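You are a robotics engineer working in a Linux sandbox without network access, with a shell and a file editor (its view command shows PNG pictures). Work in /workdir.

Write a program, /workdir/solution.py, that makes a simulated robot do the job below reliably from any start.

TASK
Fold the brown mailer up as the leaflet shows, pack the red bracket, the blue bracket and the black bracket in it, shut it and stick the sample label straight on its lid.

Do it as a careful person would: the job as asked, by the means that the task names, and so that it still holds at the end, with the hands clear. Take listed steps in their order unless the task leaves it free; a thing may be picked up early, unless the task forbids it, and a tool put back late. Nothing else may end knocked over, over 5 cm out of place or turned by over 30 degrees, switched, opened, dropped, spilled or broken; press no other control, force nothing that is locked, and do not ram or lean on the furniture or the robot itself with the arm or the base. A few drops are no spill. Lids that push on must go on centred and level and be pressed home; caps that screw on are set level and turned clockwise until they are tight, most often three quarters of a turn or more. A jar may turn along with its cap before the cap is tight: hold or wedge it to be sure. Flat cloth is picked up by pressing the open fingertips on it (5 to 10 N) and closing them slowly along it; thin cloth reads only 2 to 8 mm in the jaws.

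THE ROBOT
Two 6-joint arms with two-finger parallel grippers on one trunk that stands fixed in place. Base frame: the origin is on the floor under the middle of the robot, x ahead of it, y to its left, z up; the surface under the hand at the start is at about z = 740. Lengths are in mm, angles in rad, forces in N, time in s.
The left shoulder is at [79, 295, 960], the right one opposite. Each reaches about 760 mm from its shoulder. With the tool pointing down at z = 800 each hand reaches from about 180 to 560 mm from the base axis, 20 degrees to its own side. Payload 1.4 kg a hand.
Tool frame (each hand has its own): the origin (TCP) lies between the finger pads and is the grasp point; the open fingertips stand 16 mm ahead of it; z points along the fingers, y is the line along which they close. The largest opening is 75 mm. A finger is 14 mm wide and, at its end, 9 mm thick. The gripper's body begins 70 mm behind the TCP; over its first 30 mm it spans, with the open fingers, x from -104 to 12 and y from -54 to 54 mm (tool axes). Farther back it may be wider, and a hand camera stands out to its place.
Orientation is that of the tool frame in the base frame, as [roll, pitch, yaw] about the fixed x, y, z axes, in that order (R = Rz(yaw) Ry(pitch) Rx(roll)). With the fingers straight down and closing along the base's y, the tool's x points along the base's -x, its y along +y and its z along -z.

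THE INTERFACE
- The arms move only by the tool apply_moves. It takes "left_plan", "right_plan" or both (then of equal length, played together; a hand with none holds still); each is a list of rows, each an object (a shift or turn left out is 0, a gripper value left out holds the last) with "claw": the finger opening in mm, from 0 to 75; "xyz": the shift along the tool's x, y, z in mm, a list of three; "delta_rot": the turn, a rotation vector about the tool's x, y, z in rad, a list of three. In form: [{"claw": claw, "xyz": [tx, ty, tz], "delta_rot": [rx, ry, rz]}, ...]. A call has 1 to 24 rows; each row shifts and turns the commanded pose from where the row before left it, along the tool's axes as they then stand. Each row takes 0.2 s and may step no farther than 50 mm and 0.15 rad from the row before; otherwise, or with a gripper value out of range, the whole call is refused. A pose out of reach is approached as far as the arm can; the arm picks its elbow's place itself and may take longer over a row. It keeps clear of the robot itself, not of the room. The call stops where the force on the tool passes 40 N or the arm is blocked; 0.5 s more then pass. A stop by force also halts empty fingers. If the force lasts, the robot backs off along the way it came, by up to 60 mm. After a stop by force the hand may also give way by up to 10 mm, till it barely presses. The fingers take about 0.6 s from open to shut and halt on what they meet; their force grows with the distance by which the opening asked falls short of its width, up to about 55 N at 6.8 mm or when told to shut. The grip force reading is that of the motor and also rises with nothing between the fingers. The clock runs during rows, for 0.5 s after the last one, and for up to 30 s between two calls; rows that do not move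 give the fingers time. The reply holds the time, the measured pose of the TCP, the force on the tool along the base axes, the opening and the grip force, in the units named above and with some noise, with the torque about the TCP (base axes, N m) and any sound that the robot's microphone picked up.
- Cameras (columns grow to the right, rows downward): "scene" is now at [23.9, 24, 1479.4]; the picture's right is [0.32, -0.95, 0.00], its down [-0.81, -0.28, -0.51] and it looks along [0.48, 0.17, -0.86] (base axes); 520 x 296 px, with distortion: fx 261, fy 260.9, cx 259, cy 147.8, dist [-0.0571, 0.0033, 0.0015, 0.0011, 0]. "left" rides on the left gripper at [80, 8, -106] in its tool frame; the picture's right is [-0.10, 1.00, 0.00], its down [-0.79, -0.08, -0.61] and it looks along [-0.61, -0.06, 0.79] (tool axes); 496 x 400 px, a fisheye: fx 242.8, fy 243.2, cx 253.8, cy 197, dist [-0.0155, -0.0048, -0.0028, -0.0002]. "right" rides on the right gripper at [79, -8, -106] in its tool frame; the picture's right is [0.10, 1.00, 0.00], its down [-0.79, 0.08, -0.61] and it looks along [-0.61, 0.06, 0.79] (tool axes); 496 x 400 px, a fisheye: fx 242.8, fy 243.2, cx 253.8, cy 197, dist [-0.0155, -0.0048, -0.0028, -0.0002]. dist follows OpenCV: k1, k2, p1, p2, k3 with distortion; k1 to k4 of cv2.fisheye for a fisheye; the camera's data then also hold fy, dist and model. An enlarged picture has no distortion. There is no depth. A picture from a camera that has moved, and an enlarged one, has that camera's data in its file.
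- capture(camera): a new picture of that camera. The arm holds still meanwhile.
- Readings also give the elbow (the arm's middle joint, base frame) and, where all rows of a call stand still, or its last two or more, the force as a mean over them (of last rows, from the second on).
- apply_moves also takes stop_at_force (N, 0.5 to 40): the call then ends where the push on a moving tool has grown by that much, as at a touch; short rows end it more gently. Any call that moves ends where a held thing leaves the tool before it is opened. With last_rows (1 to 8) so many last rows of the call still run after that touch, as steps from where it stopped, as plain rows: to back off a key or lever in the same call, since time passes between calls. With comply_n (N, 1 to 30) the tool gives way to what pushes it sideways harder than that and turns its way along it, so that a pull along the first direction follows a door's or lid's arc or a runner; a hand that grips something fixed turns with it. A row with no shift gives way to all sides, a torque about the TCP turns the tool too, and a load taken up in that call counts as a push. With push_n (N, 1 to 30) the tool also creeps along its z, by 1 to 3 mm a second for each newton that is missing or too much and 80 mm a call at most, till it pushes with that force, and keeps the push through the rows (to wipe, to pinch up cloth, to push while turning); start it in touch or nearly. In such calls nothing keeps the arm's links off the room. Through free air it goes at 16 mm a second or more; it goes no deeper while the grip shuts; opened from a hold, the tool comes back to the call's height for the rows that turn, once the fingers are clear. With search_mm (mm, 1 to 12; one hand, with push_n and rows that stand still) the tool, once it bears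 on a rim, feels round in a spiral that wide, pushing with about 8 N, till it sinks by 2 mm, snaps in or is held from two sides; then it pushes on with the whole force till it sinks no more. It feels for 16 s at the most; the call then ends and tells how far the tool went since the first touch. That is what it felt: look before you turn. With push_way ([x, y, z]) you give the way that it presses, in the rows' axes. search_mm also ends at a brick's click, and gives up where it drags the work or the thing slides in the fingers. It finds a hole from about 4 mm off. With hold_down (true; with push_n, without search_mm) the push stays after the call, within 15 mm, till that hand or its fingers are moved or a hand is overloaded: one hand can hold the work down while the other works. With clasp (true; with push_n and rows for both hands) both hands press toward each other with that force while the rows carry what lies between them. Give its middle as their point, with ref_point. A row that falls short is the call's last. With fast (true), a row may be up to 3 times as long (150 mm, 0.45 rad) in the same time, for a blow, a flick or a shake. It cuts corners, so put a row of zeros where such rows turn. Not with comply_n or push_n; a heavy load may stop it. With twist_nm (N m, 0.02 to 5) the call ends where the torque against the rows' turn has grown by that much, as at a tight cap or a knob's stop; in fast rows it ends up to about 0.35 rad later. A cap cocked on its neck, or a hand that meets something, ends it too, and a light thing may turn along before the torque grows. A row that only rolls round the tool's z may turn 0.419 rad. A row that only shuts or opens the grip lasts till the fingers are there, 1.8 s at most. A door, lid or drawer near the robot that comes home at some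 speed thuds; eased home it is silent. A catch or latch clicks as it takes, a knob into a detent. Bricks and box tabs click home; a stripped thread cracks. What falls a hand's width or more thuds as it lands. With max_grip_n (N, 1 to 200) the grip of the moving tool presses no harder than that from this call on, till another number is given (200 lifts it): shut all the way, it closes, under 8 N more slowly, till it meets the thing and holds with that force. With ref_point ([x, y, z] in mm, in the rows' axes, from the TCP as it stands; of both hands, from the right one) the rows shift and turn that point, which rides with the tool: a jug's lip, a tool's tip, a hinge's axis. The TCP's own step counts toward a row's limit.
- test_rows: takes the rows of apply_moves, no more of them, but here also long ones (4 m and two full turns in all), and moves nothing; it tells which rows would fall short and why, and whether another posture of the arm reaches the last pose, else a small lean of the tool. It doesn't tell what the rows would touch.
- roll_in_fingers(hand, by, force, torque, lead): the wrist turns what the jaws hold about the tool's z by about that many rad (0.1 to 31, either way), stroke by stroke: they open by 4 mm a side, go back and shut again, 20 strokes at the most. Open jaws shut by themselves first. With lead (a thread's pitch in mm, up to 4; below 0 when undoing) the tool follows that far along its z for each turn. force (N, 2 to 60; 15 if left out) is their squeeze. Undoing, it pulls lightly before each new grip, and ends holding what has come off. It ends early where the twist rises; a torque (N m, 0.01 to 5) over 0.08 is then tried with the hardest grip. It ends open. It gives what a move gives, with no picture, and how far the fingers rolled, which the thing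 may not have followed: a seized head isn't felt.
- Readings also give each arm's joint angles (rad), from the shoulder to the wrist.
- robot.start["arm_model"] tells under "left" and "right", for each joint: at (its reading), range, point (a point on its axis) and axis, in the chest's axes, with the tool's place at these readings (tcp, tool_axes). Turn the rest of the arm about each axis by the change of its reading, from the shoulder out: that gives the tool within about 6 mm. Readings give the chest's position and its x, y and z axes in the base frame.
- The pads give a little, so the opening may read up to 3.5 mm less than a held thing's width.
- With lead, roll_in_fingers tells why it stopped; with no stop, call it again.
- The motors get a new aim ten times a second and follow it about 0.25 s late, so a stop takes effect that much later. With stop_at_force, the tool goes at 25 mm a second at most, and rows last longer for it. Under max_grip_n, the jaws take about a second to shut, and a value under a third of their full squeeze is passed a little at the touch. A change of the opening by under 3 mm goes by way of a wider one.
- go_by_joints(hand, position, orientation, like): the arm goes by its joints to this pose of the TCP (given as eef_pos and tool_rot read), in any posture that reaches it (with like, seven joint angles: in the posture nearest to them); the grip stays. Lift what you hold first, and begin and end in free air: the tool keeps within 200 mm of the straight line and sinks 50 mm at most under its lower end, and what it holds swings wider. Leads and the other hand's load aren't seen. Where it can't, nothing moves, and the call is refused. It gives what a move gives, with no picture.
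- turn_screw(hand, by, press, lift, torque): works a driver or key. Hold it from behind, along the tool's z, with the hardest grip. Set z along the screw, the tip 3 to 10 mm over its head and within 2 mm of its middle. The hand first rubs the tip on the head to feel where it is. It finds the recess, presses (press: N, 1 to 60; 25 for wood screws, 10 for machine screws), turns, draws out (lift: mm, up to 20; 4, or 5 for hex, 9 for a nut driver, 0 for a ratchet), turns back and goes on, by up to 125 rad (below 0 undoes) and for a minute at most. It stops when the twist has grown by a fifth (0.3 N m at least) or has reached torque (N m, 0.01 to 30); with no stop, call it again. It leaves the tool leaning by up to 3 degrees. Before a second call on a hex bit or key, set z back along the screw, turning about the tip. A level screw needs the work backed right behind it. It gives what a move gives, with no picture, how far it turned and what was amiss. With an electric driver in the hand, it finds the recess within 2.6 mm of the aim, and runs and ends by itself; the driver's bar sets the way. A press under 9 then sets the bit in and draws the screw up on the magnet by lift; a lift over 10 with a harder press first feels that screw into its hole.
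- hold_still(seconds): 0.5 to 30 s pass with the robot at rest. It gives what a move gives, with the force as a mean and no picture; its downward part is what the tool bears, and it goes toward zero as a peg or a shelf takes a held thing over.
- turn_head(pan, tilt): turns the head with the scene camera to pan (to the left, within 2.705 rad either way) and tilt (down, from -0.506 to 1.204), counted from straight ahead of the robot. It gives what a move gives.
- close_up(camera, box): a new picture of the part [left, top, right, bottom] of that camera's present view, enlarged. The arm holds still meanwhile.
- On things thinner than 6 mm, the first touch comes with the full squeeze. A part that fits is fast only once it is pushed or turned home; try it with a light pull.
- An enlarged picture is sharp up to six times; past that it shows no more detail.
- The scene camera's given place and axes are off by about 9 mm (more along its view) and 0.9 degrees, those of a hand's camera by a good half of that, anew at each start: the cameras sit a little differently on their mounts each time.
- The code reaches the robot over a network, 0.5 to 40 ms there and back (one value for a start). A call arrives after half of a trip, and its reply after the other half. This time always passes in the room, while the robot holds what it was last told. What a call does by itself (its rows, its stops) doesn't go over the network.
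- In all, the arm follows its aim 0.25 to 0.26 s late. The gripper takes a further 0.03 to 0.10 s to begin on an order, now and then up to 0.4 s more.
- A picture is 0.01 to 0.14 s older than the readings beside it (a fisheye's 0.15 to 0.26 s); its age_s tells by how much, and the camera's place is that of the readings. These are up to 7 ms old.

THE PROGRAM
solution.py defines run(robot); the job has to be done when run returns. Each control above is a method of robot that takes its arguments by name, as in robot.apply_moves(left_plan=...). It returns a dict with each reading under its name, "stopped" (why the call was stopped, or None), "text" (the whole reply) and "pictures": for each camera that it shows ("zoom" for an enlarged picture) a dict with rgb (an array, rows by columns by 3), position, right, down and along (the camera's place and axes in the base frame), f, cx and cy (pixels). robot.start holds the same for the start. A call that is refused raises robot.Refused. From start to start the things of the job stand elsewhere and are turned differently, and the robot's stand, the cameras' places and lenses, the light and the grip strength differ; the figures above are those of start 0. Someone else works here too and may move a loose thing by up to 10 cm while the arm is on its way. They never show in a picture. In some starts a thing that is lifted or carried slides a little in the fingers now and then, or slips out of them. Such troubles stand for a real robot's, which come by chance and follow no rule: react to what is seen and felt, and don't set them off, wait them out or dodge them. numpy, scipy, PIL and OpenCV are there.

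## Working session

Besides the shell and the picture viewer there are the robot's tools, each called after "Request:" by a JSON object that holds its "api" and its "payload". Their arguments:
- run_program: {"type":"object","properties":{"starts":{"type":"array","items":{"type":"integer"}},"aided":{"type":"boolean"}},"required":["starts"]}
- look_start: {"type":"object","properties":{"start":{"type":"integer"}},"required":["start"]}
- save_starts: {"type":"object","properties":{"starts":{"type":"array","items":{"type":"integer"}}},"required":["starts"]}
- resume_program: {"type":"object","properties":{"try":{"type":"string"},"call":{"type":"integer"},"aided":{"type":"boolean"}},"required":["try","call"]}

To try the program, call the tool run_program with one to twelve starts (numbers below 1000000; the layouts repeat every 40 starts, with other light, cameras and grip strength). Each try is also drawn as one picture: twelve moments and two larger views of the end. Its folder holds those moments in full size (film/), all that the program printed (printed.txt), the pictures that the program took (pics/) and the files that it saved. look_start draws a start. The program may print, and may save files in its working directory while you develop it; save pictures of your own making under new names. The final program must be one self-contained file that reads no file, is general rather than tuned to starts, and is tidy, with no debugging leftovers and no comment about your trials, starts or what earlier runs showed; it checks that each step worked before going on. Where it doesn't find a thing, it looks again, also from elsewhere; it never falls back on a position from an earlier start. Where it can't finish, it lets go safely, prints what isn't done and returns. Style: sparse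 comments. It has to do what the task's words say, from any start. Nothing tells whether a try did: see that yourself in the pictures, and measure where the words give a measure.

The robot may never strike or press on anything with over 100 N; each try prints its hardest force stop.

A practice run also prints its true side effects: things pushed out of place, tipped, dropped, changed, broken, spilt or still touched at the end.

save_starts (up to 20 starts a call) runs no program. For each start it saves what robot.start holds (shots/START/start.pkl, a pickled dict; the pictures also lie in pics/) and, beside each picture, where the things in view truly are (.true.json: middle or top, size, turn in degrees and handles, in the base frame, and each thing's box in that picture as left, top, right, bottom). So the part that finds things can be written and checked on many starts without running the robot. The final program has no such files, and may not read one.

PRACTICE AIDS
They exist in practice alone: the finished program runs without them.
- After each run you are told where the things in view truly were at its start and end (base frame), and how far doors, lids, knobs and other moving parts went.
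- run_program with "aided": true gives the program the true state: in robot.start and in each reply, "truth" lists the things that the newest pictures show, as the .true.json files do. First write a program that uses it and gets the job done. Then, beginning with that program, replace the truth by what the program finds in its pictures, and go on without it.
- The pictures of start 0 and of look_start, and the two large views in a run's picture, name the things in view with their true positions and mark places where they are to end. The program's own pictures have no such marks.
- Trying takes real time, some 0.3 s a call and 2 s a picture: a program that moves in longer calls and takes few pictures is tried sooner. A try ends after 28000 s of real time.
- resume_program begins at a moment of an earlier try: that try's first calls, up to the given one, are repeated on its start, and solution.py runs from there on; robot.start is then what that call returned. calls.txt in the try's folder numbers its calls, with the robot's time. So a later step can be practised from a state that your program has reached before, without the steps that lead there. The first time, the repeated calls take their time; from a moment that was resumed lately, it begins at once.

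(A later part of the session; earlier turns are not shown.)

```bash
cd /workdir; for s in 16 12 6 19; do echo == $s; cat runs/127_start$s/log.txt; done
```

```text
== 16
gauge [11.73 -6.13  0.  ] -0.3
lift_front #81 103s
  [89] stopped in row 1 (left hand): the force on the tool passed its limit at 40 N (the readings are from after the stop)
While trying to raise the front wall: stopped in row 1 (left hand): the force on the tool passed its limit at 40 N (the readings are from after the stop); the commanded pose is now the measured one
   withdraw #90
lift_front #107 127s
   #127   front=6
lift_front #127 155s
   #151   front=19
lift_front #151 188s
   place (480 255 -140) 23 ['17'] 3s
  [158] stopped in row 5 (left hand): the held thing left the tool
   #170 (489 249 -138) d12  front=47
set_front #173 224s
   place stay 24 [] 1s
   #198   front=87 lfe=-14 rfe=-14
set_back #198 276s
   place (480 255 -140) 17 [] 3s
   #251 (477 255 -141) d7  back=85 lfe=-10 rfe=-10 rbe=-5 rw=-8
close_side #251 371s
   place (420 205 -100) 15 ['-69', '15'] 20s
   #257   lbe=-10
   #271   front=85
   #277   back=82
   #299 (449 215 -89) d40  front=87 lfe=-14 rfe=19
   #303   rbe=-11
   tuck_ear right room 2
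   #311   rbe=91
   #321   front=83 rfe=81
   #334   ro=3 rt=52
   #337   ro=-0
   #351   back=86 ro=40 rt=40
  [376] stopped in row 3 (right hand): the held thing left the tool
  [378] heard: click, click
   #381 (449 218 -90) d5  front=87 ro=90 rt=84 ri=96 rfe=90
close_side #387 655s
   place (440 105 -90) 36 [] 4s
   #420   lfe=83
   #431   lbe=88
   #444   lid=-3 lo=3 lt=48 li=4
   #458   lo=39 lt=30 li=-1
  [472] stopped in row 4 (left hand): the held thing left the tool
   #485   lo=52 lt=55 li=59
close_side #491 901s
   place stay 38 [] 2s
  [518] stopped in row 3 (left hand): the held thing left the tool
  [520] heard: click, click
   #523 (447 104 -86) d6  lo=90 lt=80 li=100 lfe=90
   #529 (448 98 -86) d6  
pack #529 975s
   place stay 14 ['-99'] 5s
   black bracket in left off [-1. -9.] -0.0
pack #548 1005s
   no blue bracket in right
   no blue bracket in scene
   no blue bracket in scene
pack #567 1032s
   red bracket in right off [1. 6.] 0.0
   red bracket in right off [1. 9.] -3.0
   #587 (452 101 -82) d12  
fold_flaps #587 1069s
   place (400 -20 -90) 13 ['13', '13'] 13s
   #601 (403 -17 -88) d7  
While trying to fold the wings and the tuck: the right hand has no room
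   withdraw #612
fold_flaps #635 1149s
   place (420 -95 -100) 10 ['18', '18'] 9s
   #649 (423 -92 -99) d5  
   #670   rw=31
   #684 (422 -98 -99) d7  rw=172
   #696   tuck=53
   #709   lw=31
   #734 (435 -108 -89) d30  lid=26 lw=103 rw=103
shut #734 1377s
   place (420 -45 -100) 15 ['15'] 3s
While trying to shut the lid: the right hand has no room
   withdraw #734
shut #744 1391s
== 12
gauge [-9.1   3.44  0.  ] 0.4
lift_front #80 104s
   #102   front=8
lift_front #102 134s
   #106   front=5
   #135 (519 96 10) d14  front=21
lift_front #135 174s
   place (440 230 -120) 26 ['15'] 4s
   #138   front=11
While trying to raise the front wall: the front wall lies too low for a grip
   withdraw #138
lift_front #155 201s
   #187 (518 107 8) d12  front=24
lift_front #187 241s
   place (440 230 -120) 24 ['15'] 3s
  [194] stopped in row 5 (right hand): the held thing left the tool
   #209 (459 141 -26) d6  front=52
set_front #215 292s
   place (440 205 -120) 16 [] 1s
   #218   front=46
   #259   front=85 lfe=-3 rfe=-3
set_back #259 394s
   place (440 230 -120) 15 [] 1s
   #310 (435 233 -123) d8  front=81 back=87 rbe=-5 rw=-8
close_side #310 491s
   place (460 155 -100) 13 ['-50', '13'] 89s
   #316   lbe=-12
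   #357   rfe=85
   #361   rbe=-12
   tuck_ear right room 2
   #369   rbe=88
   #372   back=84
   #382   ro=3 rt=50
   #402   ro=40 rt=33
  [424] stopped in row 3 (right hand): the held thing left the tool
  [426] heard: click, click
   #429 (467 159 -103) d8  front=85 ro=90 rt=81 ri=98 rfe=90
close_side #435 819s
   place (440 80 -90) 24 [] 5s
   #449 (444 81 -90) d4  
   #467   lfe=78
   #479   lbe=84
   #492   lo=3 lt=44 li=4
   #506   lo=33 lt=36 li=-1
  [523] stopped in row 2 (left hand): the held thing left the tool
  [527] stopped in row 4 (left hand): the held thing left the tool
  [528] heard: click, click
   #531 (450 83 -87) d6  lo=90 lt=81 li=98 lfe=90
   #537 (449 63 -86) d20  lbe=90
pack #537 1066s
   place stay 35 ['-99'] 22s
   blue bracket in scene off [-1.  6.] -1.0
   black bracket in right off [0. 8.] 1.0
pack #556 1125s
   blue bracket in scene off [-2.  6.] -1.0
   red bracket in right off [  0. -12.] 2.0
pack #573 1151s
   blue bracket in scene off [-1.  6.] -1.0
   blue bracket in right off [-1. 18.] -1.0
   #589 (452 69 -83) d11  
fold_flaps #589 1176s
   place (400 -70 -100) 7 ['5', '59'] 15s
   #603 (404 -66 -99) d7  
   #623   rw=31
   #639   rw=172
   bend left room 2
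   #651   tuck=52
   #666   lw=31
   #691 (406 -66 -97) d9  lid=22 lw=103 rw=103
shut #691 1442s
   place (400 -20 -90) 13 ['54'] 6s
While trying to shut the lid: the right hand has no free way
   withdraw #691
shut #703 1463s
   place (380 -20 -100) 23 ['42'] 9s
While trying to shut the lid: the right hand has no free way
   withdraw #703
shut #715 1491s
== 6
gauge [2.09 1.23 0.  ] 0.4
lift_front #80 105s
   #103   front=8
lift_front #103 134s
  [123] stopped in row 3 (left hand): the held thing left the tool
   #133   front=20
lift_front #133 171s
   place (420 230 -120) 19 ['17'] 2s
  [140] stopped in row 5 (left hand): the held thing left the tool
   #152 (452 216 -120) d35  front=48
set_front #155 213s
   place (440 180 -130) 19 [] 1s
   #173 (437 184 -130) d5  
   #198   front=86 lfe=-12 rfe=-12
set_back #198 299s
   place (420 230 -120) 17 [] 1s
   #249 (410 230 -124) d12  back=86 lfe=-8 rfe=-9 rbe=-5 rw=-8
close_side #249 391s
   place (420 105 -90) 34 ['34', '17'] 18s
   #255   lbe=-10
   #273   front=83 back=83 rbe=-11
   #288   lfe=87
   #300   lfe=70 lbe=82
   #303   front=80 back=79
   #313   lo=3 lt=41 li=8
   #333   lo=40 lt=30 li=-2 lfe=85
   #362   lo=52 lt=41 li=65
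   #368   front=83
close_side #368 661s
   place (400 130 -90) 16 ['16', '14'] 22s
   #371   back=83
While trying to close the sides: the left hand has no room
   withdraw #382
close_side #394 732s
   place (420 105 -90) 30 ['30', '-6'] 63s
  [430] stopped in row 4 (left hand): the held thing left the tool
   #442   lt=34 li=69
close_side #448 907s
   place stay 26 ['26', '-10'] 61s
  [469] stopped in row 4 (left hand): the held thing left the tool
  [473] stopped in row 2 (left hand): the held thing left the tool
  [479] stopped in row 3 (left hand): the held thing left the tool
   #484   lt=24 li=77
close_side #490 1061s
   place stay 28 ['28', '-10'] 90s
  [511] stopped in row 4 (left hand): the held thing left the tool
  [513] stopped in row 4 (left hand): the held thing left the tool
  [518] stopped in row 3 (left hand): the held thing left the tool
  [522] stopped in row 3 (left hand): the held thing left the tool
   #527 (422 105 -88) d7  lo=58 lt=27 li=81
   #533   lo=52 li=77
close_side #533 1249s
   place stay 29 ['29', '-14'] 59s
  [555] stopped in row 4 (left hand): the held thing left the tool
  [558] stopped in row 2 (left hand): the held thing left the tool
  [564] stopped in row 3 (left hand): the held thing left the tool
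   #569 (421 107 -86) d6  
close_side #575 1394s
   place stay 25 ['25', '-19'] 74s
  [601] stopped in row 3 (left hand): the held thing left the tool
  [602] stopped in row 2 (left hand): the held thing left the tool
   #610 (425 106 -84) d9  lt=24 li=81
   #616   li=78
close_side #616 1554s
   place stay 27 ['27', '-15'] 67s
   #619   front=86 back=85
  [647] the right forearm leant on something, up to 4 N
   #649 (416 110 -81) d13 tilt10 lo=65 lt=8 li=101 lbe=88 ro=8
   #655 (295 296 -103) d229 tilt56 back=78 lo=27 lt=1 lbe=83
close_side #655 1704s
GAVE UP couldn't close the sides
== 19
gauge [-9.85  4.68  0.  ] 0.3
lift_front #80 103s
   #103   front=8
lift_front #103 135s
   #134 (418 288 51) d14  front=22
lift_front #134 173s
   #137   front=10
   #166 (408 298 50) d14  front=24
lift_front #166 214s
   #194 (401 306 49) d11  front=27
lift_front #194 251s
   place (380 280 -120) 13 ['-21'] 34s
   #197   front=34
  [206] stopped in row 5 (left hand): the held thing left the tool
   #220 (407 295 -103) d36  front=51
set_front #223 362s
   place (380 280 -120) 13 [] 3s
   #241 (383 288 -121) d9  
   #259 (377 287 -122) d9  front=46
   #277 (376 291 -121) d12  
   #295 (378 287 -121) d8  front=51
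   #320   front=85 lfe=-8 rfe=-8
set_back #320 563s
   blue bracket in right off [ 1. -7.] -1.0
   place (360 330 -110) -0 [] 68s
   #359 (365 326 -111) d6  
   take_ear right room -3
   #397 (359 329 -114) d11  front=82 back=86 rfe=-5 rbe=-5 rw=-8
close_side #397 733s
   place (420 180 -100) 17 ['17', '-20'] 56s
   #403   lbe=-10
   #417 (427 182 -100) d7  front=78
   #420   rbe=-11
   #435   front=82 lfe=82
   tuck_ear left room 1
   #446   lbe=87
   #449   back=80
   #459   lo=3 lt=49
   #473   lo=35 lt=35
   #499   lo=90 lt=70 li=109 lfe=90
   #503   lo=52 lt=48 li=64 lfe=82
close_side #513 1032s
   place stay 18 ['18', '-24'] 74s
   #516   back=84
  [534] stopped in row 4 (left hand): the held thing left the tool
  [538] stopped in row 2 (left hand): the held thing left the tool
   #548   lt=23 li=75
close_side #554 1206s
   place stay 16 ['16', '-33'] 33s
  [575] stopped in row 4 (left hand): the held thing left the tool
   #588 (420 184 -97) d11 tilt12 front=91 lo=59 lt=11 li=92 lfe=88 ro=8 rt=4 rfe=-9
   #594 (299 310 -104) d176 tilt59 front=85 back=67 lo=27 lt=-2 lfe=82
close_side #594 1331s
   place (420 180 -100) 18 ['18', '-25'] 26s
   #597 (293 212 -38) d196 tilt70 back=73 lo=46 lt=14
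  [599] heard: thud
   #601 (246 90 -124) d249 tilt27 lo=76 lt=10 lfe=88 rfe=30
While trying to close the sides: the left hand has no room
   withdraw #601
   #609 (250 80 -129) d17 tilt33 lo=54 lt=13 lfe=84
   #613 (296 297 -103) d233 tilt57 lo=21 lt=5 lfe=73
close_side #613 1412s
   place (440 155 -110) 16 ['16', '-99'] 29s
While trying to close the sides: the left hand has no room
   withdraw #613
close_side #620 1468s
   place (440 155 -110) 16 ['16', '-99'] 41s
While trying to close the sides: the left hand has no room
   withdraw #620
close_side #627 1536s
```

```bash
cd /workdir; for s in 4 9 38 2; do echo == $s; sed -n '/^close_side/,$p' runs/127_start$s/log.txt | cut -c1-150; done
```

```text
== 4
close_side #340 528s
   place (480 155 -90) 15 ['15', '-22'] 54s
   #346   lbe=-10
   #361 (484 158 -90) d5  
   #388   rfe=85
While trying to close the sides: the right hand has no room
   withdraw #388
close_side #410 714s
   place (440 155 -80) 17 ['17', '-101'] 49s
   #428   rbe=-12
   #435   back=81
   #443   lfe=82
   #454   back=77 lbe=89
   #467   lo=3 lt=47 li=3
   #481   lo=37 lt=32 li=-2
  [497] stopped in row 4 (left hand): the held thing left the tool
  [499] stopped in row 2 (left hand): the held thing left the tool
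  [502] stopped in row 3 (left hand): the held thing left the tool
  [503] stopped in row 2 (left hand): the held thing left the tool
   #511 (448 148 -77) d12  back=83 lo=52 lt=43 li=66 lbe=86
close_side #518 994s
   place (440 155 -70) 14 ['14', '-100'] 41s
   #535 (436 158 -72) d7  front=92 rfe=122
   #539 (431 164 -74) d10  rfe=88
   #543   front=86 rfe=76
   pin right room 3
   #550 (432 167 -72) d7  
  [565] stopped in row 5 (left hand): the held thing left the tool
  [570] stopped in row 3 (left hand): the held thing left the tool
   #575 (440 149 -70) d20  front=75 back=79 lo=35 lt=46 li=37
   #582   lo=26
close_side #582 1172s
   place stay 9 ['9', '-99'] 24s
   #585 (430 150 -74) d15  front=88 rfe=105
   pin right room 4
   #592 (413 156 -80) d24  front=83 back=76 lo=21 lt=44 rfe=121
  [605] stopped in row 4 (left hand): the held thing left the tool
  [613] stopped in row 5 (left hand): the held thing left the tool
   #617 (415 153 -77) d9  back=81 lo=51 li=69 rfe=130
   #623 (402 149 -77) d14  
close_side #623 1284s
   place (440 155 -70) 14 ['14', '-100'] 24s
   #626   front=77 back=78 rfe=85
   #640   front=91 rfe=123
   #644 (433 159 -73) d8  rfe=87
   pin right room 4
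   #656   front=86 rfe=74
  [667] stopped in row 4 (left hand): the held thing left the tool
  [670] stopped in row 4 (left hand): the held thing left the tool
  [672] stopped in row 2 (left hand): the held thing left the tool
  [678] stopped in row 3 (left hand): the held thing left the tool
   #683 (436 160 -70) d10  back=81 rfe=68
close_side #690 1426s
   place stay 16 ['16', '-99'] 27s
   #693 (433 164 -72) d9  rfe=78
  [711] stopped in row 4 (left hand): the held thing left the tool
   #724 (438 150 -72) d17  front=76 lo=56 lt=24 li=36 lbe=89
   #730   lo=51
close_side #730 1534s
   place stay 18 ['18', '-100'] 35s
   #733 (427 153 -76) d16  front=89 rfe=104
   #740 (409 157 -81) d23  front=84 back=77 rfe=123
  [753] stopped in row 4 (left hand): the held thing left the tool
  [755] stopped in row 2 (left hand): the held thing left the tool
  [756] stopped in row 2 (left hand): the held thing left the tool
  [757] stopped in row 3 (left hand): the held thing left the tool
  [760] stopped in row 3 (left hand): the held thing left the tool
  [764] stopped in row 3 (left hand): the held thing left the tool
   #769 (417 153 -79) d10  front=81 back=82 lo=54 li=74 lbe=86 rfe=134
   #775 (405 152 -81) d13  li=70
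close_side #775 1666s
   place (440 155 -80) 13 ['13', '-36'] 23s
   #778   front=74 back=78 rfe=85
  [819] stopped in row 3 (left hand): the held thing left the tool
   #824 (444 143 -79) d11  front=71 back=71 lo=66 li=31 lbe=89
   #831 (445 138 -79) d5  lo=51 li=35
close_side #831 1786s
GAVE UP couldn't close the sides
== 9
close_side #292 449s
   place (480 155 -70) 8 ['8', '-99'] 103s
   #298   lbe=-10
   #338   back=82 rbe=-12
   #353   lfe=78
   #356   front=84
   #364   lbe=87
   #367   back=78
   #377   lo=3 lt=45 li=3
   #397   front=81 lo=40 lt=32 li=-2
   #426   back=83 lo=52 lt=41 li=64 lfe=81
close_side #433 841s
   no red bracket in right
   no red bracket in scene
   no red bracket in scene
   place (440 105 -90) 14 ['14', '-13'] 73s
   #450 (483 203 -75) d52  
  [482] stopped in row 4 (left hand): the held thing left the tool
  [486] stopped in row 2 (left hand): the held thing left the tool
  [489] stopped in row 3 (left hand): the held thing left the tool
  [493] stopped in row 3 (left hand): the held thing left the tool
   #498 (439 101 -89) d6  front=84 lt=24 li=75
close_side #504 1019s
   place (420 205 -100) 21 ['21', '10'] 95s
  [545] stopped in row 3 (left hand): the held thing left the tool
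  [550] stopped in row 5 (left hand): the held thing left the tool
  [551] stopped in row 2 (left hand): the held thing left the tool
  [552] stopped in row 2 (left hand): the held thing left the tool
   #556 (424 197 -96) d13  
close_side #562 1233s
   place (420 205 -100) 21 ['21', '11'] 45s
close_side #616 1383s
   place stay 20 ['20', '16'] 13s
   #619   back=80
  [640] stopped in row 2 (left hand): the held thing left the tool
  [643] stopped in row 3 (left hand): the held thing left the tool
   #651 (424 201 -99) d6  lo=59 li=79 lfe=84
   #657   lo=51 li=77
close_side #657 1481s
   place stay 22 ['22', '10'] 34s
   #660 (381 283 -102) d93 tilt5 back=73
   #663 (345 361 -104) d86  
While trying to close the sides: the right hand has no room
   withdraw #663
close_side #675 1553s
   place (420 205 -100) 21 ['21', '9'] 52s
   #689   lfe=81
   #722 (420 206 -98) d6  lt=21
close_side #728 1712s
   place (420 205 -100) 21 ['21', '9'] 39s
   #731   back=81
  [751] stopped in row 4 (left hand): the held thing left the tool
  [755] stopped in row 3 (left hand): the held thing left the tool
   #763   lt=24
close_side #769 1835s
GAVE UP couldn't close the sides
== 38
close_side #294 488s
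   place (440 130 -90) 15 ['15', '-9'] 100s
   #300   lbe=-12
   #314 (440 134 -89) d4  
   #317   rbe=-11
   #332   lfe=84
   #344   lbe=86
   #347   back=82
   #357   lo=3 lt=50 li=3
   #374   lo=40 lt=31 li=-2
  [399] stopped in row 3 (left hand): the held thing left the tool
   #404 (444 132 -89) d5  front=86 lo=52 lt=56 li=61
close_side #410 849s
   place stay 18 ['18', '-22'] 45s
   #413   back=86
  [440] heard: click, click
   #443   lo=90 lt=80 li=100 lfe=90 lbe=89
close_side #449 978s
   place (420 205 -100) 14 [] 18s
   #452   back=83
   pin left room -4
   #474 (415 182 -98) d22  
   tuck_ear right room 3
   #485 (466 181 -74) d82  rfe=3
   tuck_ear right room -4
   #497 (473 235 -96) d81 tilt83 rbe=-5
   #500 (445 264 -119) d74 tilt79 rbe=-2
   #504 (471 263 -124) d29 tilt83 rbe=-6
   #515 (478 224 -106) d63 tilt85 
   #519  tilt85 rw=-4
   #527 (485 266 -127) d71 tilt85 
While trying to close the sides: an ear doesn't stay in
   withdraw #527
close_side #550 1233s
   place (380 155 -90) 13 [] 18s
While trying to close the sides: the fingers missed the front wall
   withdraw #557
close_side #574 1279s
   place (380 155 -90) 13 [] 11s
While trying to close the sides: the fingers missed the front wall
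   withdraw #581
close_side #598 1316s
== 2
close_side #345 605s
   place (400 205 -90) 16 ['16', '15'] 37s
   #351   lbe=-10
   #368   rbe=-11
   #383   lfe=78
   #394   lfe=74 lbe=85
   #397   back=81
   #407   lo=3 lt=50 li=3
   #424   front=79 lo=38 lt=31 li=-2 lfe=78
  [443] stopped in row 3 (left hand): the held thing left the tool
   #451 (405 202 -88) d7  front=84 lo=90 lt=78 li=101 lfe=89 lbe=90
  [457] heard: click, click
   #465   lt=84 li=96
close_side #465 894s
   place stay 11 [] 5s
   #468 (412 189 -93) d18  back=84
   pin left room -3
   #475 (430 167 -96) d30 tilt38 lt=88 li=91
   tuck_ear right room 2
   #483 (435 170 -89) d20 tilt41 li=94
   #486  tilt41 ro=3
   tuck_ear right room 1
  [489] the right forearm leant on something, up to 6 N
   #497 (431 166 -89) d5 tilt42 lt=85 ro=21 rbe=82
   #503 (427 164 -90) d5 tilt43 rfe=-97
   #509  tilt43 lid=-6 rfe=-57
   tuck_ear right room 1
   #526 (426 161 -86) d8 tilt43 rfe=-38
While trying to close the sides: an ear doesn't stay in
   withdraw #526
   #543 (387 200 -100) d67 tilt16 ro=26
   #548 (393 203 -96) d13  lid=-1
close_side #548 1122s
```

```bash
cd /workdir; cat tr.sh; awk -F'[# ]' '$2>=336 && $2<=364' runs/127_start6/trace.txt; echo; awk -F'[# ]' '$2>=352 && $2<=382' runs/127_start16/trace.txt; echo;  awk -F'[# ]' '$2>=459 && $2<=486' runs/127_start16/trace.txt
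```

```text
awk -v a=$2 -v b=$3 '{n=substr($1,2)+0} n>=a && n<=b' runs/$1/trace.txt | sed 's/\[ */[/g; s/\. */ /g; s/ \]/]/g; s/-0\([] ]\)/0\1/g; s/ d0 t0//; s/  */ /g' | cut -c1-110
#341 m l [-196.    1.   51.] err [ 0. -0. -3.] [ 0. -0. -0.] w50.1/50 g0 F1  d0 t0
#342 m l [-166.   -1.   42.] err [-0. -2. -4.] [-1. -0.  0.] w50.1/50 g0 F1  d0 t0
#343 m l [-130.   -1.   50.] err [ 1. -4.  4.] [-1. -1.  0.] w50.1/50 g0 F3  d0 t0
#344 m l [-110.   -1.   52.] err [ 1. -4.  2.] [-1. -1.  0.] w50.1/50 g0 F3  d0 t0
#345 m l [-95.   1.  57.] err [-2. -2. -1.] [-0.  0.  0.] w50.1/50 g0 F2  d0 t0
#346 m l [-77.   2.  63.] err [0. 1. 1.] [-0. -0.  0.] w50.2/50 g0 F3  d0 t0
#347 m l [-73.   3.  61.] err [1. 1. 3.] [ 0. -1.  0.] w50.2/50 g0 F3  d0 t0
#348 m l [-71.   2.  57.] err [ 1. -1.  3.] [ 0. -1.  1.] w51.9/52 g0 F3  d0 t0
#349 m l [-66.   2.  51.] err [ 3. -3.  1.] [-0. -1. -0.] w54.0/54 g2 F3  d0 t0
#350 m l [-69.   2.  35.] err [ 2. -4. -2.] [-1. -1.  0.] w50.4/50 g1 F4  d0 t0
#351 m l [-76.   3.  26.] err [ 0. -2.  1.] [-0. -1.  0.] w39.6/40 g1 F3  d0 t0
#352 m l [-80.   5.  18.] err [ 2. -0.  2.] [ 1. -1.  0.] w31.1/28 g2 F4  d0 t0
#353 m l [-86.   6.  16.] err [ 1. -0.  3.] [ 1. -1.  0.] w20.2/18 g6 F3  d0 t0
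#354 m l [-82.   3.  30.] err [ 3. -3. -3.] [-1. -1.  0.] w28.1/28 g1 F2  d0 t0
#355 m l [-91.   3.  31.] err [ 2. -4. -2.] [-0. -1. -0.] w11.8/12 g3 F2  d0 t0
#356 m l [-91.   2.  21.] err [-0. -4.  4.] [-1. -0. -1.] w12.6/12 g8 F14  d0 t0
#357 m l [-83.   2.  30.] err [ 2. -4. -3.] [-1. -1. -0.] w28.2/28 g2 F3  d0 t0
#358 m l [-92.   2.  32.] err [ 1. -5. -1.] [-1. -1.  0.] w12.4/12 g2 F1  d0 t0
#359 m l [-91.   2.  19.] err [-0. -4.  2.] [-0. -1. -0.] w13.2/12 g6 F11  d0 t0
#360 m l [-86. -17.  83.] err [ 0. -2. -1.] [-0. -1.  0.] w36.5/36 g0 F6  d0 t0
#363 m r [96. -5. 38.] err [-1.  1.  0.] [-0.  0.  0.] w35.4/36 g0 F6  d0 t0

#359 m r [197.  -4.  54.] err [ 0. -2.  0.] [-0.  0.  0.] w50.0/50 g0 F2  d0 t0
#360 m r [166.   0.  47.] err [-0.  2.  1.] [ 1. -0. -0.] w50.0/50 g0 F3  d0 t0
#361 m r [128.  -0.  51.] err [-3.  0.  5.] [0. 1. 0.] w50.0/50 g0 F5  d0 t0
#362 m r [110.  -0.  54.] err [-1.  1.  3.] [0. 0. 0.] w50.0/50 g0 F5  d0 t0
#363 m r [92.  1. 62.] err [-2.  2.  4.] [1. 0. 0.] w50.0/50 g0 F4  d0 t0
#364 m r [76.  1. 65.] err [-2.  3.  3.] [ 0.  0. -0.] w50.1/50 g1 F2  d0 t0
#365 m r [72.  1. 63.] err [-3.  2.  4.] [ 1.  1. -0.] w50.1/50 g0 F6  d0 t0
#366 m r [69. -0. 57.] err [-3. -1.  3.] [0. 0. 0.] w52.2/52 g0 F4  d0 t0
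#367 m r [66.  1. 50.] err [-4. -3. -1.] [-0.  0.  0.] w54.6/54 g1 F3  d0 t0
#368 m r [68.  3. 36.] err [-3. -2. -2.] [ 0.  0. -0.] w50.0/50 g0 F3  d0 t0
#369 m r [74.  5. 26.] err [-2.  0.  1.] [1. 0. 0.] w40.4/40 g0 F4  d0 t0
#370 m r [81.  7. 22.] err [-1.  2.  5.] [ 1. -0.  0.] w26.1/28 g1 F13  d0 t0
#371 m r [83.  5. 23.] err [-4. -0.  8.] [-0.  1.  0.] w19.9/18 g17 F8  d0 t0
#372 m r [81.  7. 34.] err [-4.  1.  0.] [1. 1. 0.] w28.0/28 g1 F14  d0 t0
#373 m r [82.  6. 44.] err [-11.  -0.  10.] [1. 2. 1.] w15.2/12 g27 F19  d0 t0
#374 m r [86.  4. 29.] err [-5. -2. 11.] [-0.  1.  1.] w16.8/12 g35 F13  d0 t0
#375 m r [83.  7. 30.] err [-2.  1. -4.] [ 1.  0. -0.] w27.7/28 g1 F2  d0 t0
#377 m r [88.  7. 39.] err [-5.  1.  5.] [ 1.  1. -0.] w12.3/12 g1 F15  d0 t0
#378 m r [88.  4. 21.] err [-3. -1.  3.] [0. 1. 0.] w12.7/12 g5 F9  d0 t0
#379 m r [ 89. -13.  84.] err [ 3.  2. -1.] [ 1. -0. -1.] w35.4/36 g0 F11  d0 t0
#382 m l [-83. -15.  31.] err [-2.  2. -9.] [ 1.  2. -1.] w36.3/36 g0 F2  d0 t0

#463 m l [-199.    4.   55.] err [-3.  3.  1.] [1. 0. 0.] w50.0/50 g0 F1  d0 t0
#464 m l [-169.    3.   43.] err [-3.  1. -3.] [0. 1. 0.] w50.0/50 g0 F1  d0 t0
#465 m l [-131.    1.   47.] err [ 0. -1.  1.] [-1. -1.  0.] w50.2/50 g0 F4  d0 t0
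#466 m l [-115.    2.   52.] err [-4. -1.  1.] [-1. -1.  1.] w50.0/50 g0 F4  d0 t0
#467 m l [-105.    8.   57.] err [-11.   6.  -1.] [1. 1. 2.] w50.0/50 g0 F6  d0 t0
#468 m l [-83.  10.  62.] err [-5.  9.  0.] [2. 1. 1.] w50.0/50 g0 F4  d0 t0
#469 m l [-80.   8.  55.] err [-6.  6. -3.] [1. 0. 2.] w50.3/50 g1 F4  d0 t0
#470 m l [-70.   6.  50.] err [ 1.  4. -4.] [ 1.  0. -0.] w51.8/52 g0 F2  d0 t0
#471 m l [-67.   5.  41.] err [ 2. -0. -9.] [ 1.  0. -0.] w54.2/54 g2 F3  d0 t0
#473 m l [-70.   2.  25.] err [  1.  -4. -12.] [-2. -1.  1.] w50.7/50 g5 F2  d0 t0
#474 m l [-75.   1.  23.] err [ 1. -4. -2.] [-2. -1.  0.] w38.3/40 g2 F3  d0 t0
#475 m l [-82.   3.  18.] err [ 0. -2.  2.] [-1. -1.  0.] w25.5/28 g2 F5  d0 t0
#476 m l [-84.   4.  19.] err [ 3. -2.  5.] [-2. -2.  0.] w19.6/18 g16 F6  d0 t0
#477 m l [-83.   3.  33.] err [ 2. -3.  1.] [-1. -1.  1.] w27.8/28 g2 F7  d0 t0
#478 m l [-86.   3.  34.] err [ 7. -3.  1.] [-2. -3. -0.] w16.3/12 g35 F4  d0 t0
#479 m l [-87.   3.  33.] err [ 4. -4. 16.] [-2. -3. -0.] w16.3/12 g34 F23  d0 t0
#480 m l [-83.   1.  30.] err [ 2. -6. -3.] [-2. -1.  0.] w28.4/28 g1 F3  d0 t0
#481 m l [-88.   0.  30.] err [ 5. -6. -2.] [-2. -3.  0.] w13.2/12 g12 F3  d0 t0
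#482 m l [-88.  -0.  30.] err [ 3. -7. 13.] [-2. -2. -0.] w13.0/12 g14 F20  d0 t0
#483 m l [-84. -17.  85.] err [ 2. -2.  1.] [-1. -1.  1.] w36.1/36 g0 F2  d0 t0
#486 m r [ 60. -11.  35.] err [ 6. -3. -5.] [-1. -2. -0.] w35.7/36 g0 F9  d0 t0
```

```bash
cd /workdir; sed -n 1,150p src/f_plan.py
```

```text
# ---------------------------------------------------------------- the hand's bulk

class Block:
    """A convex piece of the hand, from its rectangular sections (z, x from, x to, y from, y to)."""

    def __init__(self, *sections):
        corners = vec(*[(x, y, z) for z, x0, x1, y0, y1 in sections for x in (x0, x1) for y in (y0, y1)])
        self.corners = corners
        self.faces = np.unique(ConvexHull(corners).equations.round(5), axis=0).astype(np.float32)
        edges = [(k, k ^ bit) for k in range(len(corners)) for bit in (1, 2)] + list(enumerate(range(4, len(corners))))
        points = np.concatenate([np.linspace(corners[a], corners[b], 2 + int(np.ptp(corners[[a, b]], axis=0).max() / 38))
                                 for a, b in edges])
        self.points = points[np.unique((points / 13).round(), axis=0, return_index=True)[1]]

    def distance(self, points):
        return (self.faces[:, :3] @ points.swapaxes(-1, -2) + self.faces[:, 3:]).max(-2)


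FINGER = [Block((16, -6, 8, 0, 9), (0, -22, 8, 0, 10), (-32, -56, 8, 0, 17)),
          Block((-32, -56, 8, 0, 17), (-50, -90, 8, 0, 26), (-66, -90, 8, 0, 28))]
BODY = [Block((-58, -92, 10, -44, 44), (-70, -104, 12, -54, 54), (-126, -102, 11, -56, 56)),
        Block((-96, 0, 100, -28, 28), (-140, 0, 108, -28, 28)),
        Block((-120, -80, -8, -36, 36), (-205, -84, -4, -40, 40))]

# Balls (x, y, z, radius) that stand for the hand, the two wrist links and the forearm.
BALLS = [vec(*b) for b in (
    [(-6, -3, -77, 19), (-66, 6, -68, 11), (-98, -35, -100, 8), (-100, 35, -98, 6), (-50, -35, -97, 9),
     (-44, 39, -99, 9), (-18, -54, -113, 6), (-12, 35, -97, 8), (-44, 4, -146, 34), (91, 0, -124, 10), (39, 2, -124, 4)],
    [(-2, 0, 2, 38), (66, 0, -9, 39)],
    [(0, -28, 13, 35), (2, 31, 12, 33), (68, 0, 83, 37), (-29, 0, 37, 9)],
    [(-53, 0, 0, 32), (-121, 0, 0, 29)])]
RADII = np.concatenate(BALLS)[:, 3]
LINKS = slice(len(BALLS[0]), None)
NOTHING = np.zeros((0, 3))


def spread(poses, points):
    """Where points of the tool are at each of a stack of poses."""
    return points @ poses[..., :3, :3].swapaxes(-1, -2) + poses[..., None, :3, 3]


def hand_points(claw):
    finger = np.concatenate([b.points for b in FINGER]) + Y * claw / 2
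    return np.concatenate([finger, finger * (1, -1, 1)] + [b.points for b in BODY])


def balls(arm, poses):
    q = arm.ik(inv(arm.shoulder(arm.error)) @ poses)
    bearing, pitch, fore = -arm.side * q[..., 0], q[..., 1:4].sum(-1), q[..., 1:3].sum(-1) - CROOK
    out = np.stack([np.cos(bearing), np.sin(bearing), 0 * bearing], -1)
    pivot = np.cross(Z, out)
    link = np.sin(pitch)[..., None] * out + np.cos(pitch)[..., None] * Z
    along = np.sin(fore)[..., None] * out + np.cos(fore)[..., None] * Z
    swing = np.cross(link, pivot)
    x, y, z, p = np.moveaxis(poses[..., :3, :], -1, 0)
    wrist = p + WRIST[0] * x + WRIST[2] * z
    frames = [(p, x, y, z), (wrist, swing, np.cross(z, swing), z),
              (wrist - 74 * link, swing, pivot, link), (wrist - 74 * link, along, pivot, np.cross(along, pivot))]
    return np.concatenate([o[..., None, :] + b[:, :3] @ np.stack(axes, -2) for b, (o, *axes) in zip(BALLS, frames)], -2)


def posture(arm):
    """An arm's balls where it is and where it is told to be."""
    return balls(arm, np.array([arm.pose, arm.truly(arm.ik(arm.command))]))


def apart(a, b):
    """The least gap between each of the arm postures a and all of the postures b."""
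    b = b[np.isfinite(b).all((1, 2))]
    b, radii = b.reshape(-1, 3), np.tile(RADII, len(b))
    squares = (a * a).sum(-1)[..., None] + (b * b).sum(-1) - 2 * a @ b.T
    return ((np.sqrt(np.maximum(squares, 0)) - radii).min(-1, initial=999) - RADII).min(-1)


def gaps(poses, claw, cloud):
    """How far the fingers, and the rest of the hand, stay from a cloud at each of the poses."""
    found = np.full((2, len(poses)), 99.0)
    for first in range(0, len(poses) if len(cloud) else 0, 64):
        some = poses[first:first + 64]
        points = ((cloud - some[:, None, :3, 3]) @ some[:, :3, :3]).astype(np.float32)
        found[1, first:first + 64] = np.min([b.distance(points).min(-1) for b in BODY], 0)
        points[..., 1] = np.abs(points[..., 1]) - claw / 2
        found[0, first:first + 64] = np.min([b.distance(points).min(-1) for b in FINGER], 0)
    return found


# ---------------------------------------------------------------- what stands about

class Bench:
    """The bench's front edge, and blocks (pose of the middle, half sizes) around all that must not be touched."""

    def __init__(self):
        self.front = 0.0
        self.blocks = {}

    def put(self, name, pose, xs, ys, zs):
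        limits = vec(xs, ys, zs)
        self.blocks[name] = pose @ frame(p=limits.mean(1)), np.ptp(limits, axis=1) / 2

    def without(self, *names):
        bench = Bench()
        bench.front, bench.blocks = self.front, {name: block for name, block in self.blocks.items() if name not in names}
        return bench

    def solids(self, *names):
        return [at(pose, half * vec(*product((-1, 1), repeat=3))) for name, (pose, half) in self.blocks.items()
                if name in names]

    def distance(self, points, radii=0.0, but=()):
        """The least gap to the blocks for each of a stack of point sets."""
        least = np.full(len(points), 99.0)
        middles = points[:, ::7].mean(1)
        for name, (pose, half) in self.blocks.items():
            if name not in but:
                near = np.linalg.norm(np.maximum(np.abs(at(inv(pose), middles)) - half, 0), axis=1) < 360
                beyond = np.abs(at(inv(pose), points[near])) - half
                found = np.linalg.norm(np.maximum(beyond, 0), axis=-1) + np.minimum(beyond.max(-1), 0)
                least[near] = np.minimum(least[near], (found - radii).min(1))
        return least


def trunk_gap(points):
    x, y, z = np.moveaxis(points, -1, 0)
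    return np.minimum(*[np.hypot(np.maximum(a, 0), np.maximum(b, 0)) + np.minimum(np.maximum(a, b), 0)
                        for a, b in ((x - 166, z - 864), (x - 88, np.minimum(np.abs(y) - 240, z - 1000)))])


def reach(arm, poses):
    """How far, in mm, each pose is from the limits of the arm's reach."""
    q = arm.solve(poses)
    free = np.minimum(np.minimum(arm.margin(q), 2.5 - q[..., 2]) * 150, 64 * (q[..., 2] - CROOK) ** 2) - 3
    return np.where(free > 0, free, -99)


def told(arm, poses, pushes):
    """Where the arm has to be told to go to press at these poses, and how far that stretches it."""
    q = np.nan_to_num(arm.solve(poses))
    more = arm.strain(q, pushes)
    stretch = arm.stretch(q, q + more)
    return arm.truly(q + more / np.maximum(stretch, 1)[:, None]), stretch


def postures(arm, legs):
    """The postures that an arm will pass through, or be told to, along legs."""
    poses, _, pushes = map(np.array, zip(*legs))
    return balls(arm, np.r_[poses, told(arm, poses, pushes)[0]])
```

```bash
cd /workdir; sed -n 150,360p src/f_plan.py
```

```text
def leeway(arm, bench, poses, claw, mate=None, but=(), push=0 * Z):
    """The least room that each pose leaves to the arm's limits, the trunk, the clutter and the other arm."""
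    free = reach(arm, poses)
    k = np.flatnonzero(free > 0)
    if len(k):
        b, hand = balls(arm, poses[k]), spread(poses[k], hand_points(claw))
        found = [free[k], bench.distance(hand, 4, but), bench.distance(b[:, LINKS], RADII[LINKS] + 4)]
        postures = [(b, hand)]
        if np.abs(push).max() > 3:
            orders, stretch = told(arm, poses[k], np.broadcast_to(push, (len(poses), 3))[k])
            found.append(125 - 100 * stretch)
            postures.append((balls(arm, orders), spread(orders, hand_points(claw))))
        for b, hand in postures:
            found += [(trunk_gap(b) - RADII).min(1), trunk_gap(hand).min(1)] + ([] if mate is None else [0.7 * apart(b, mate) - 10])
        free[k] = np.nan_to_num(np.min(found, 0), nan=-99)
    return free


def elbow_room(poses, claw, cloud, touched):
    """The least room that each pose leaves to the bench top and the mailer. The fingers may meet `touched`."""
    upper = hand_points(claw)
    free = (poses[:, 2, :3] @ upper[upper[:, 2] < -20].T).min(1) + poses[:, 2, 3] - TABLE
    k = np.flatnonzero(free > -5)
    fingers, body = gaps(poses[k], claw, touched)
    free[k] = np.min([free[k], body, np.where(fingers > 0, 99, 12 + 4 * fingers), *gaps(poses[k], claw, cloud)], 0)
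    return free


# ---------------------------------------------------------------- choosing among ways to move

class Ways:
    """Ways for a hand to do one thing: each step has a stack of tool poses, one for each way."""

    def __init__(self, hand, cost=0.0, but=()):
        self.hand, self.cost, self.but, self.steps = hand, cost, but, []

    def add(self, poses, claw, cloud=NOTHING, touched=NOTHING, push=0 * Z):
        self.steps.append((poses, claw, cloud, touched, push))

    def rooms(self, arm, bench, mate, steps):
        free = np.full(len(steps[0][0]), 99.0)
        for poses, claw, _, _, push in steps:
            k = np.flatnonzero(free > -12)
            free[k] = np.minimum(free[k], leeway(arm, bench, poses[k], claw, mate, self.but, push))
        for poses, claw, cloud, touched, _ in steps:
            k = np.flatnonzero(free > -12)
            free[k] = np.minimum(free[k], elbow_room(poses[k], claw, cloud, touched))
        return free

    def straying(self, near):
        """A cost for starting away from where the hand is."""
        return 0 if near is None else np.minimum(np.linalg.norm((self.steps[0][0] - near) * (20, 20, 20, 0.1), axis=(1, 2)), 6)

    def choose(self, rig, bench, mate=None, near=None):
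        """Notes the best way's number, legs, room and score."""
        free = self.rooms(rig[self.hand], bench, mate, self.steps)
        scores = np.minimum(free, 8) + np.minimum(free, 24) / 4 + 3 * np.minimum(free, 0) - self.cost - self.straying(near)
        self.way = k = np.argmax(scores)
        self.room, self.score = free[k], scores[k]
        self.legs = [(poses[k], claw, push) for poses, claw, _, _, push in self.steps]
        return self

    def groups(self):
        return [self.steps]

    @cached_property
    def sample(self):
        """Some of the ways that keep clear of the mailer itself."""
        owns = [np.min([elbow_room(*step[:4]) for step in steps], 0) for steps in self.groups()]
        return [np.random.default_rng(0).permutation(np.flatnonzero(own >= min(own.max() - 4, 4)))[:48] for own in owns]

    def placed(self, rig, bench, shifts, floor):
        """The room of the best way, with the mailer moved by each of the shifts."""
        least = np.full(len(shifts), 99.0)
        for steps, good in zip(self.groups(), self.sample):
            live = np.flatnonzero(least > floor)
            free = np.full((len(live), len(good)), 99.0)
            for check in (lambda poses, *_: reach(rig[self.hand], poses),
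                          lambda poses, claw, push: leeway(rig[self.hand], bench, poses, claw, None, self.but, push)):
                for poses, claw, _, _, push in steps:
                    n, k = np.nonzero(free > floor)
                    free[n, k] = np.minimum(free[n, k], check(shifts[live[n]] @ poses[good[k]], claw,
                                                              shifts[live[n], :3, :3] @ push))
            least[live] = np.minimum(least[live], free.max(1))
        return least


class Weave(Ways):
    """A motion whose steps may each be taken in an attitude of its own."""

    def groups(self):
        return [[step] for step in self.steps]

    def choose(self, rig, bench, mate=None, near=None):
        arm = rig[self.hand]
        frees = [self.rooms(arm, bench, mate, steps) for steps in self.groups()]
        total, before, trail = np.zeros(1), None, []
        for (poses, *_), free in zip(self.steps, frees):
            cost = np.maximum(16 - free, 0) ** 2 / 16 + self.cost + (0 if trail else self.straying(near))
            keep = np.argsort(cost)[:260]
            q = np.nan_to_num(arm.ik(poses[keep]), nan=9)
            turning = np.zeros(len(q)) if before is None else ((before[:, None] - q) ** 2 * (4, 2, 2, 2, 2, 1)).sum(-1)
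            sums = total[:, None] + 8 * turning
            total, before = sums.min(0) + cost[keep], q
            trail.append((keep, sums.argmin(0)))
        k, picks = total.argmin(), []
        for keep, came in trail[::-1]:
            picks.insert(0, keep[k])
            k = came[k]
        self.room = self.score = min(free[k] for free, k in zip(frees, picks))
        self.legs = [(poses[k], claw, push) for (poses, claw, _, _, push), k in zip(self.steps, picks)]
        return self


PLACES = np.array([flat(x, y, rad(yaw)) for x in range(300, 541, 20) for y in range(-120, 341, 25)
                   for yaw in range(-160, -29, 10)])


def distances(places, pose):
    """How far places lie from a pose, in mm, with turning counted in."""
    return np.linalg.norm((places - pose) * (110, 110, 0, 1), axis=(-2, -1))


def footing(bench, box, shifts):
    """The mailer's room among the clutter, and that of its base on the bench."""
    corners = spread(shifts, at(box.pose, list(product((-WALL_X, WALL_X), (-WALL_Y, WALL_Y), [0]))))
    cloud = box.cloud()
    cloud = cloud[np.unique((cloud / 36).round(), axis=0, return_index=True)[1]]
    cloud = spread(shifts, cloud)
    return np.min([corners[..., 0].min(1) - bench.front + 20, bench.distance(cloud, 6), trunk_gap(cloud).min(1)], 0)


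def rate_places(rig, bench, places, states, needs, floor=0):
    """The least room that a stretch of work leaves if the mailer lies at each of the places."""
    shifts = places @ inv(states[0].pose)
    free = np.full(len(places), 99.0)
    for rate in ([lambda s, b=b: footing(bench, b, s) for b in states]
                 + [lambda s, w=w: w.placed(rig, bench, s, floor) for w in needs]):
        k = np.flatnonzero(free > floor)
        if len(k):
            free[k] = np.minimum(free[k], rate(shifts[k]))
    return free


def slide(bench, box, place):
    """Poses along which the mailer can be slid to a place, and the room lacking on them."""
    middle = frame(p=at(inv(box.pose), box.cloud().mean(0)) * (1, 1, 0))
    start, end = (vec(*(t @ middle)[:2, 3], 200 * (wrap(yaw_of(t) + 1) - 1)) for t in (box.pose, place))
    rng, best = np.random.default_rng(0), (-np.inf,)
    for attempt in range(300):
        vias = [start + (end - start) * s + rng.normal(size=3) * 70 for s in np.sort(rng.random(min(attempt, 1 + attempt % 2)))]
        stations = [start] + vias + [end]
        line = np.concatenate([[start]] + [np.linspace(a, b, 2 + int(np.linalg.norm(b - a) / 22))[1:]
                                           for a, b in zip(stations, stations[1:])])
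        poses = stack(turns(line[:, 2:] / 200 * Z), xyz(line[:, 0], line[:, 1], TABLE)) @ inv(middle)
        free = footing(bench, box, poses @ inv(box.pose))
        steps = np.arange(len(free))
        room = (free - np.min([free[0] + steps - 2, free[-1] + steps[::-1] - 2, 0 * steps + 8], 0)).min()
        best = max(best, (min(room, 0) - len(poses) / 20, poses, room), key=lambda b: b[0])
        if best[2] >= 0 and (attempt == 0 or attempt > 60):
            break
    return best[1:]


# ---------------------------------------------------------------- through free air

def lifted(arm, pose, height):
    """Joints for a posture that high above a pose, drawn in toward the shoulder as far as need be."""
    inward = unit((arm.points[0] - pose[:3, 3]) * (1, 1, 0))
    q = arm.solve(np.array([shifted(pose, Z * height + inward * s) for s in np.arange(0, 200, 10)]))
    q = q[np.argmax(q[:, 2] > 0.7)] if (q[:, 2] > 0.7).any() else arm.q
    return np.clip(q, arm.limits[:, 0] + 0.08, arm.limits[:, 1] - 0.08)


def route(arm, bench, goal, claw, cloud, mate, but=(), high=False):
    """Tool poses along straight joint motions that keep clear of everything, and the room lacking on them."""
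    start, end = arm.solve(arm.aim), arm.solve(goal)
    start = start if arm.margin(start) > 0 else arm.q
    if arm.margin(end) < 0:
        raise Failed("a pose is out of the %s arm's reach" % arm.hand)
    rng, rest, best = np.random.default_rng(0), arm.solve(home_pose(arm)), (-np.inf, None)
    heights = [(0, 0), (40, 40), (100, 40), (40, 100), (100, 100), (160, 160), (220, 220)]
    for attempt in range(70):
        up, down = heights[attempt % 7]
        vias = [lifted(arm, arm.aim, up), lifted(arm, goal, down)] if up else []
        if attempt >= 7:
            middle = (start + end) / 2 if attempt % 2 else rest
            via = middle + rng.normal(size=6) * (0.2, 0.25, 0.25, 0.3, 0.35, 0.5) * (attempt > 20)
            vias.insert(len(vias) // 2, np.clip(via, arm.limits[:, 0] + 0.1, arm.limits[:, 1] - 0.1))
        stations = [start] + vias + [end]
        q = np.concatenate([np.linspace(a, b, 2 + int(np.abs((b - a) * (18, 18, 14, 11, 11, 11)).max()))[1:]
                            for a, b in zip(stations, stations[1:])])
        poses = arm.truly(q)
        ends = np.minimum(np.arange(len(q)) + 1, np.arange(len(q))[::-1])
        wanted, widest = np.minimum(ends * 6 - 4, 22), max(claw, arm.claw)
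        score = (leeway(arm, bench, poses, widest, mate, but) - np.minimum(wanted, 14))[:-1].min(initial=9)
        if score > best[0]:
            links = np.linalg.norm(balls(arm, poses)[:, LINKS, None] - cloud[::4], axis=-1).min(-1, initial=99)
            free = np.min([elbow_room(poses, widest, cloud, NOTHING), elbow_room(poses, claw, cloud, NOTHING),
                           (links - RADII[LINKS]).min(1), spread(poses, hand_points(widest))[..., 2].min(1) - TABLE,
                           (backed(poses, -85)[:, 2, 3] - TABLE - 60) if high else 99 + 0 * ends], 0)
            best = max(best, (min(score, (free - wanted)[:-1].min(initial=9)), q), key=lambda b: b[0])
        if best[0] >= (0 if attempt < 14 else -5):
            break
    return [arm.truly(q) for q in best[1][:-1]] + [goal], best[0]


def home_pose(arm):
    return frame(attitude(180, 0, 22), (310, arm.side * 335, 1050))
```

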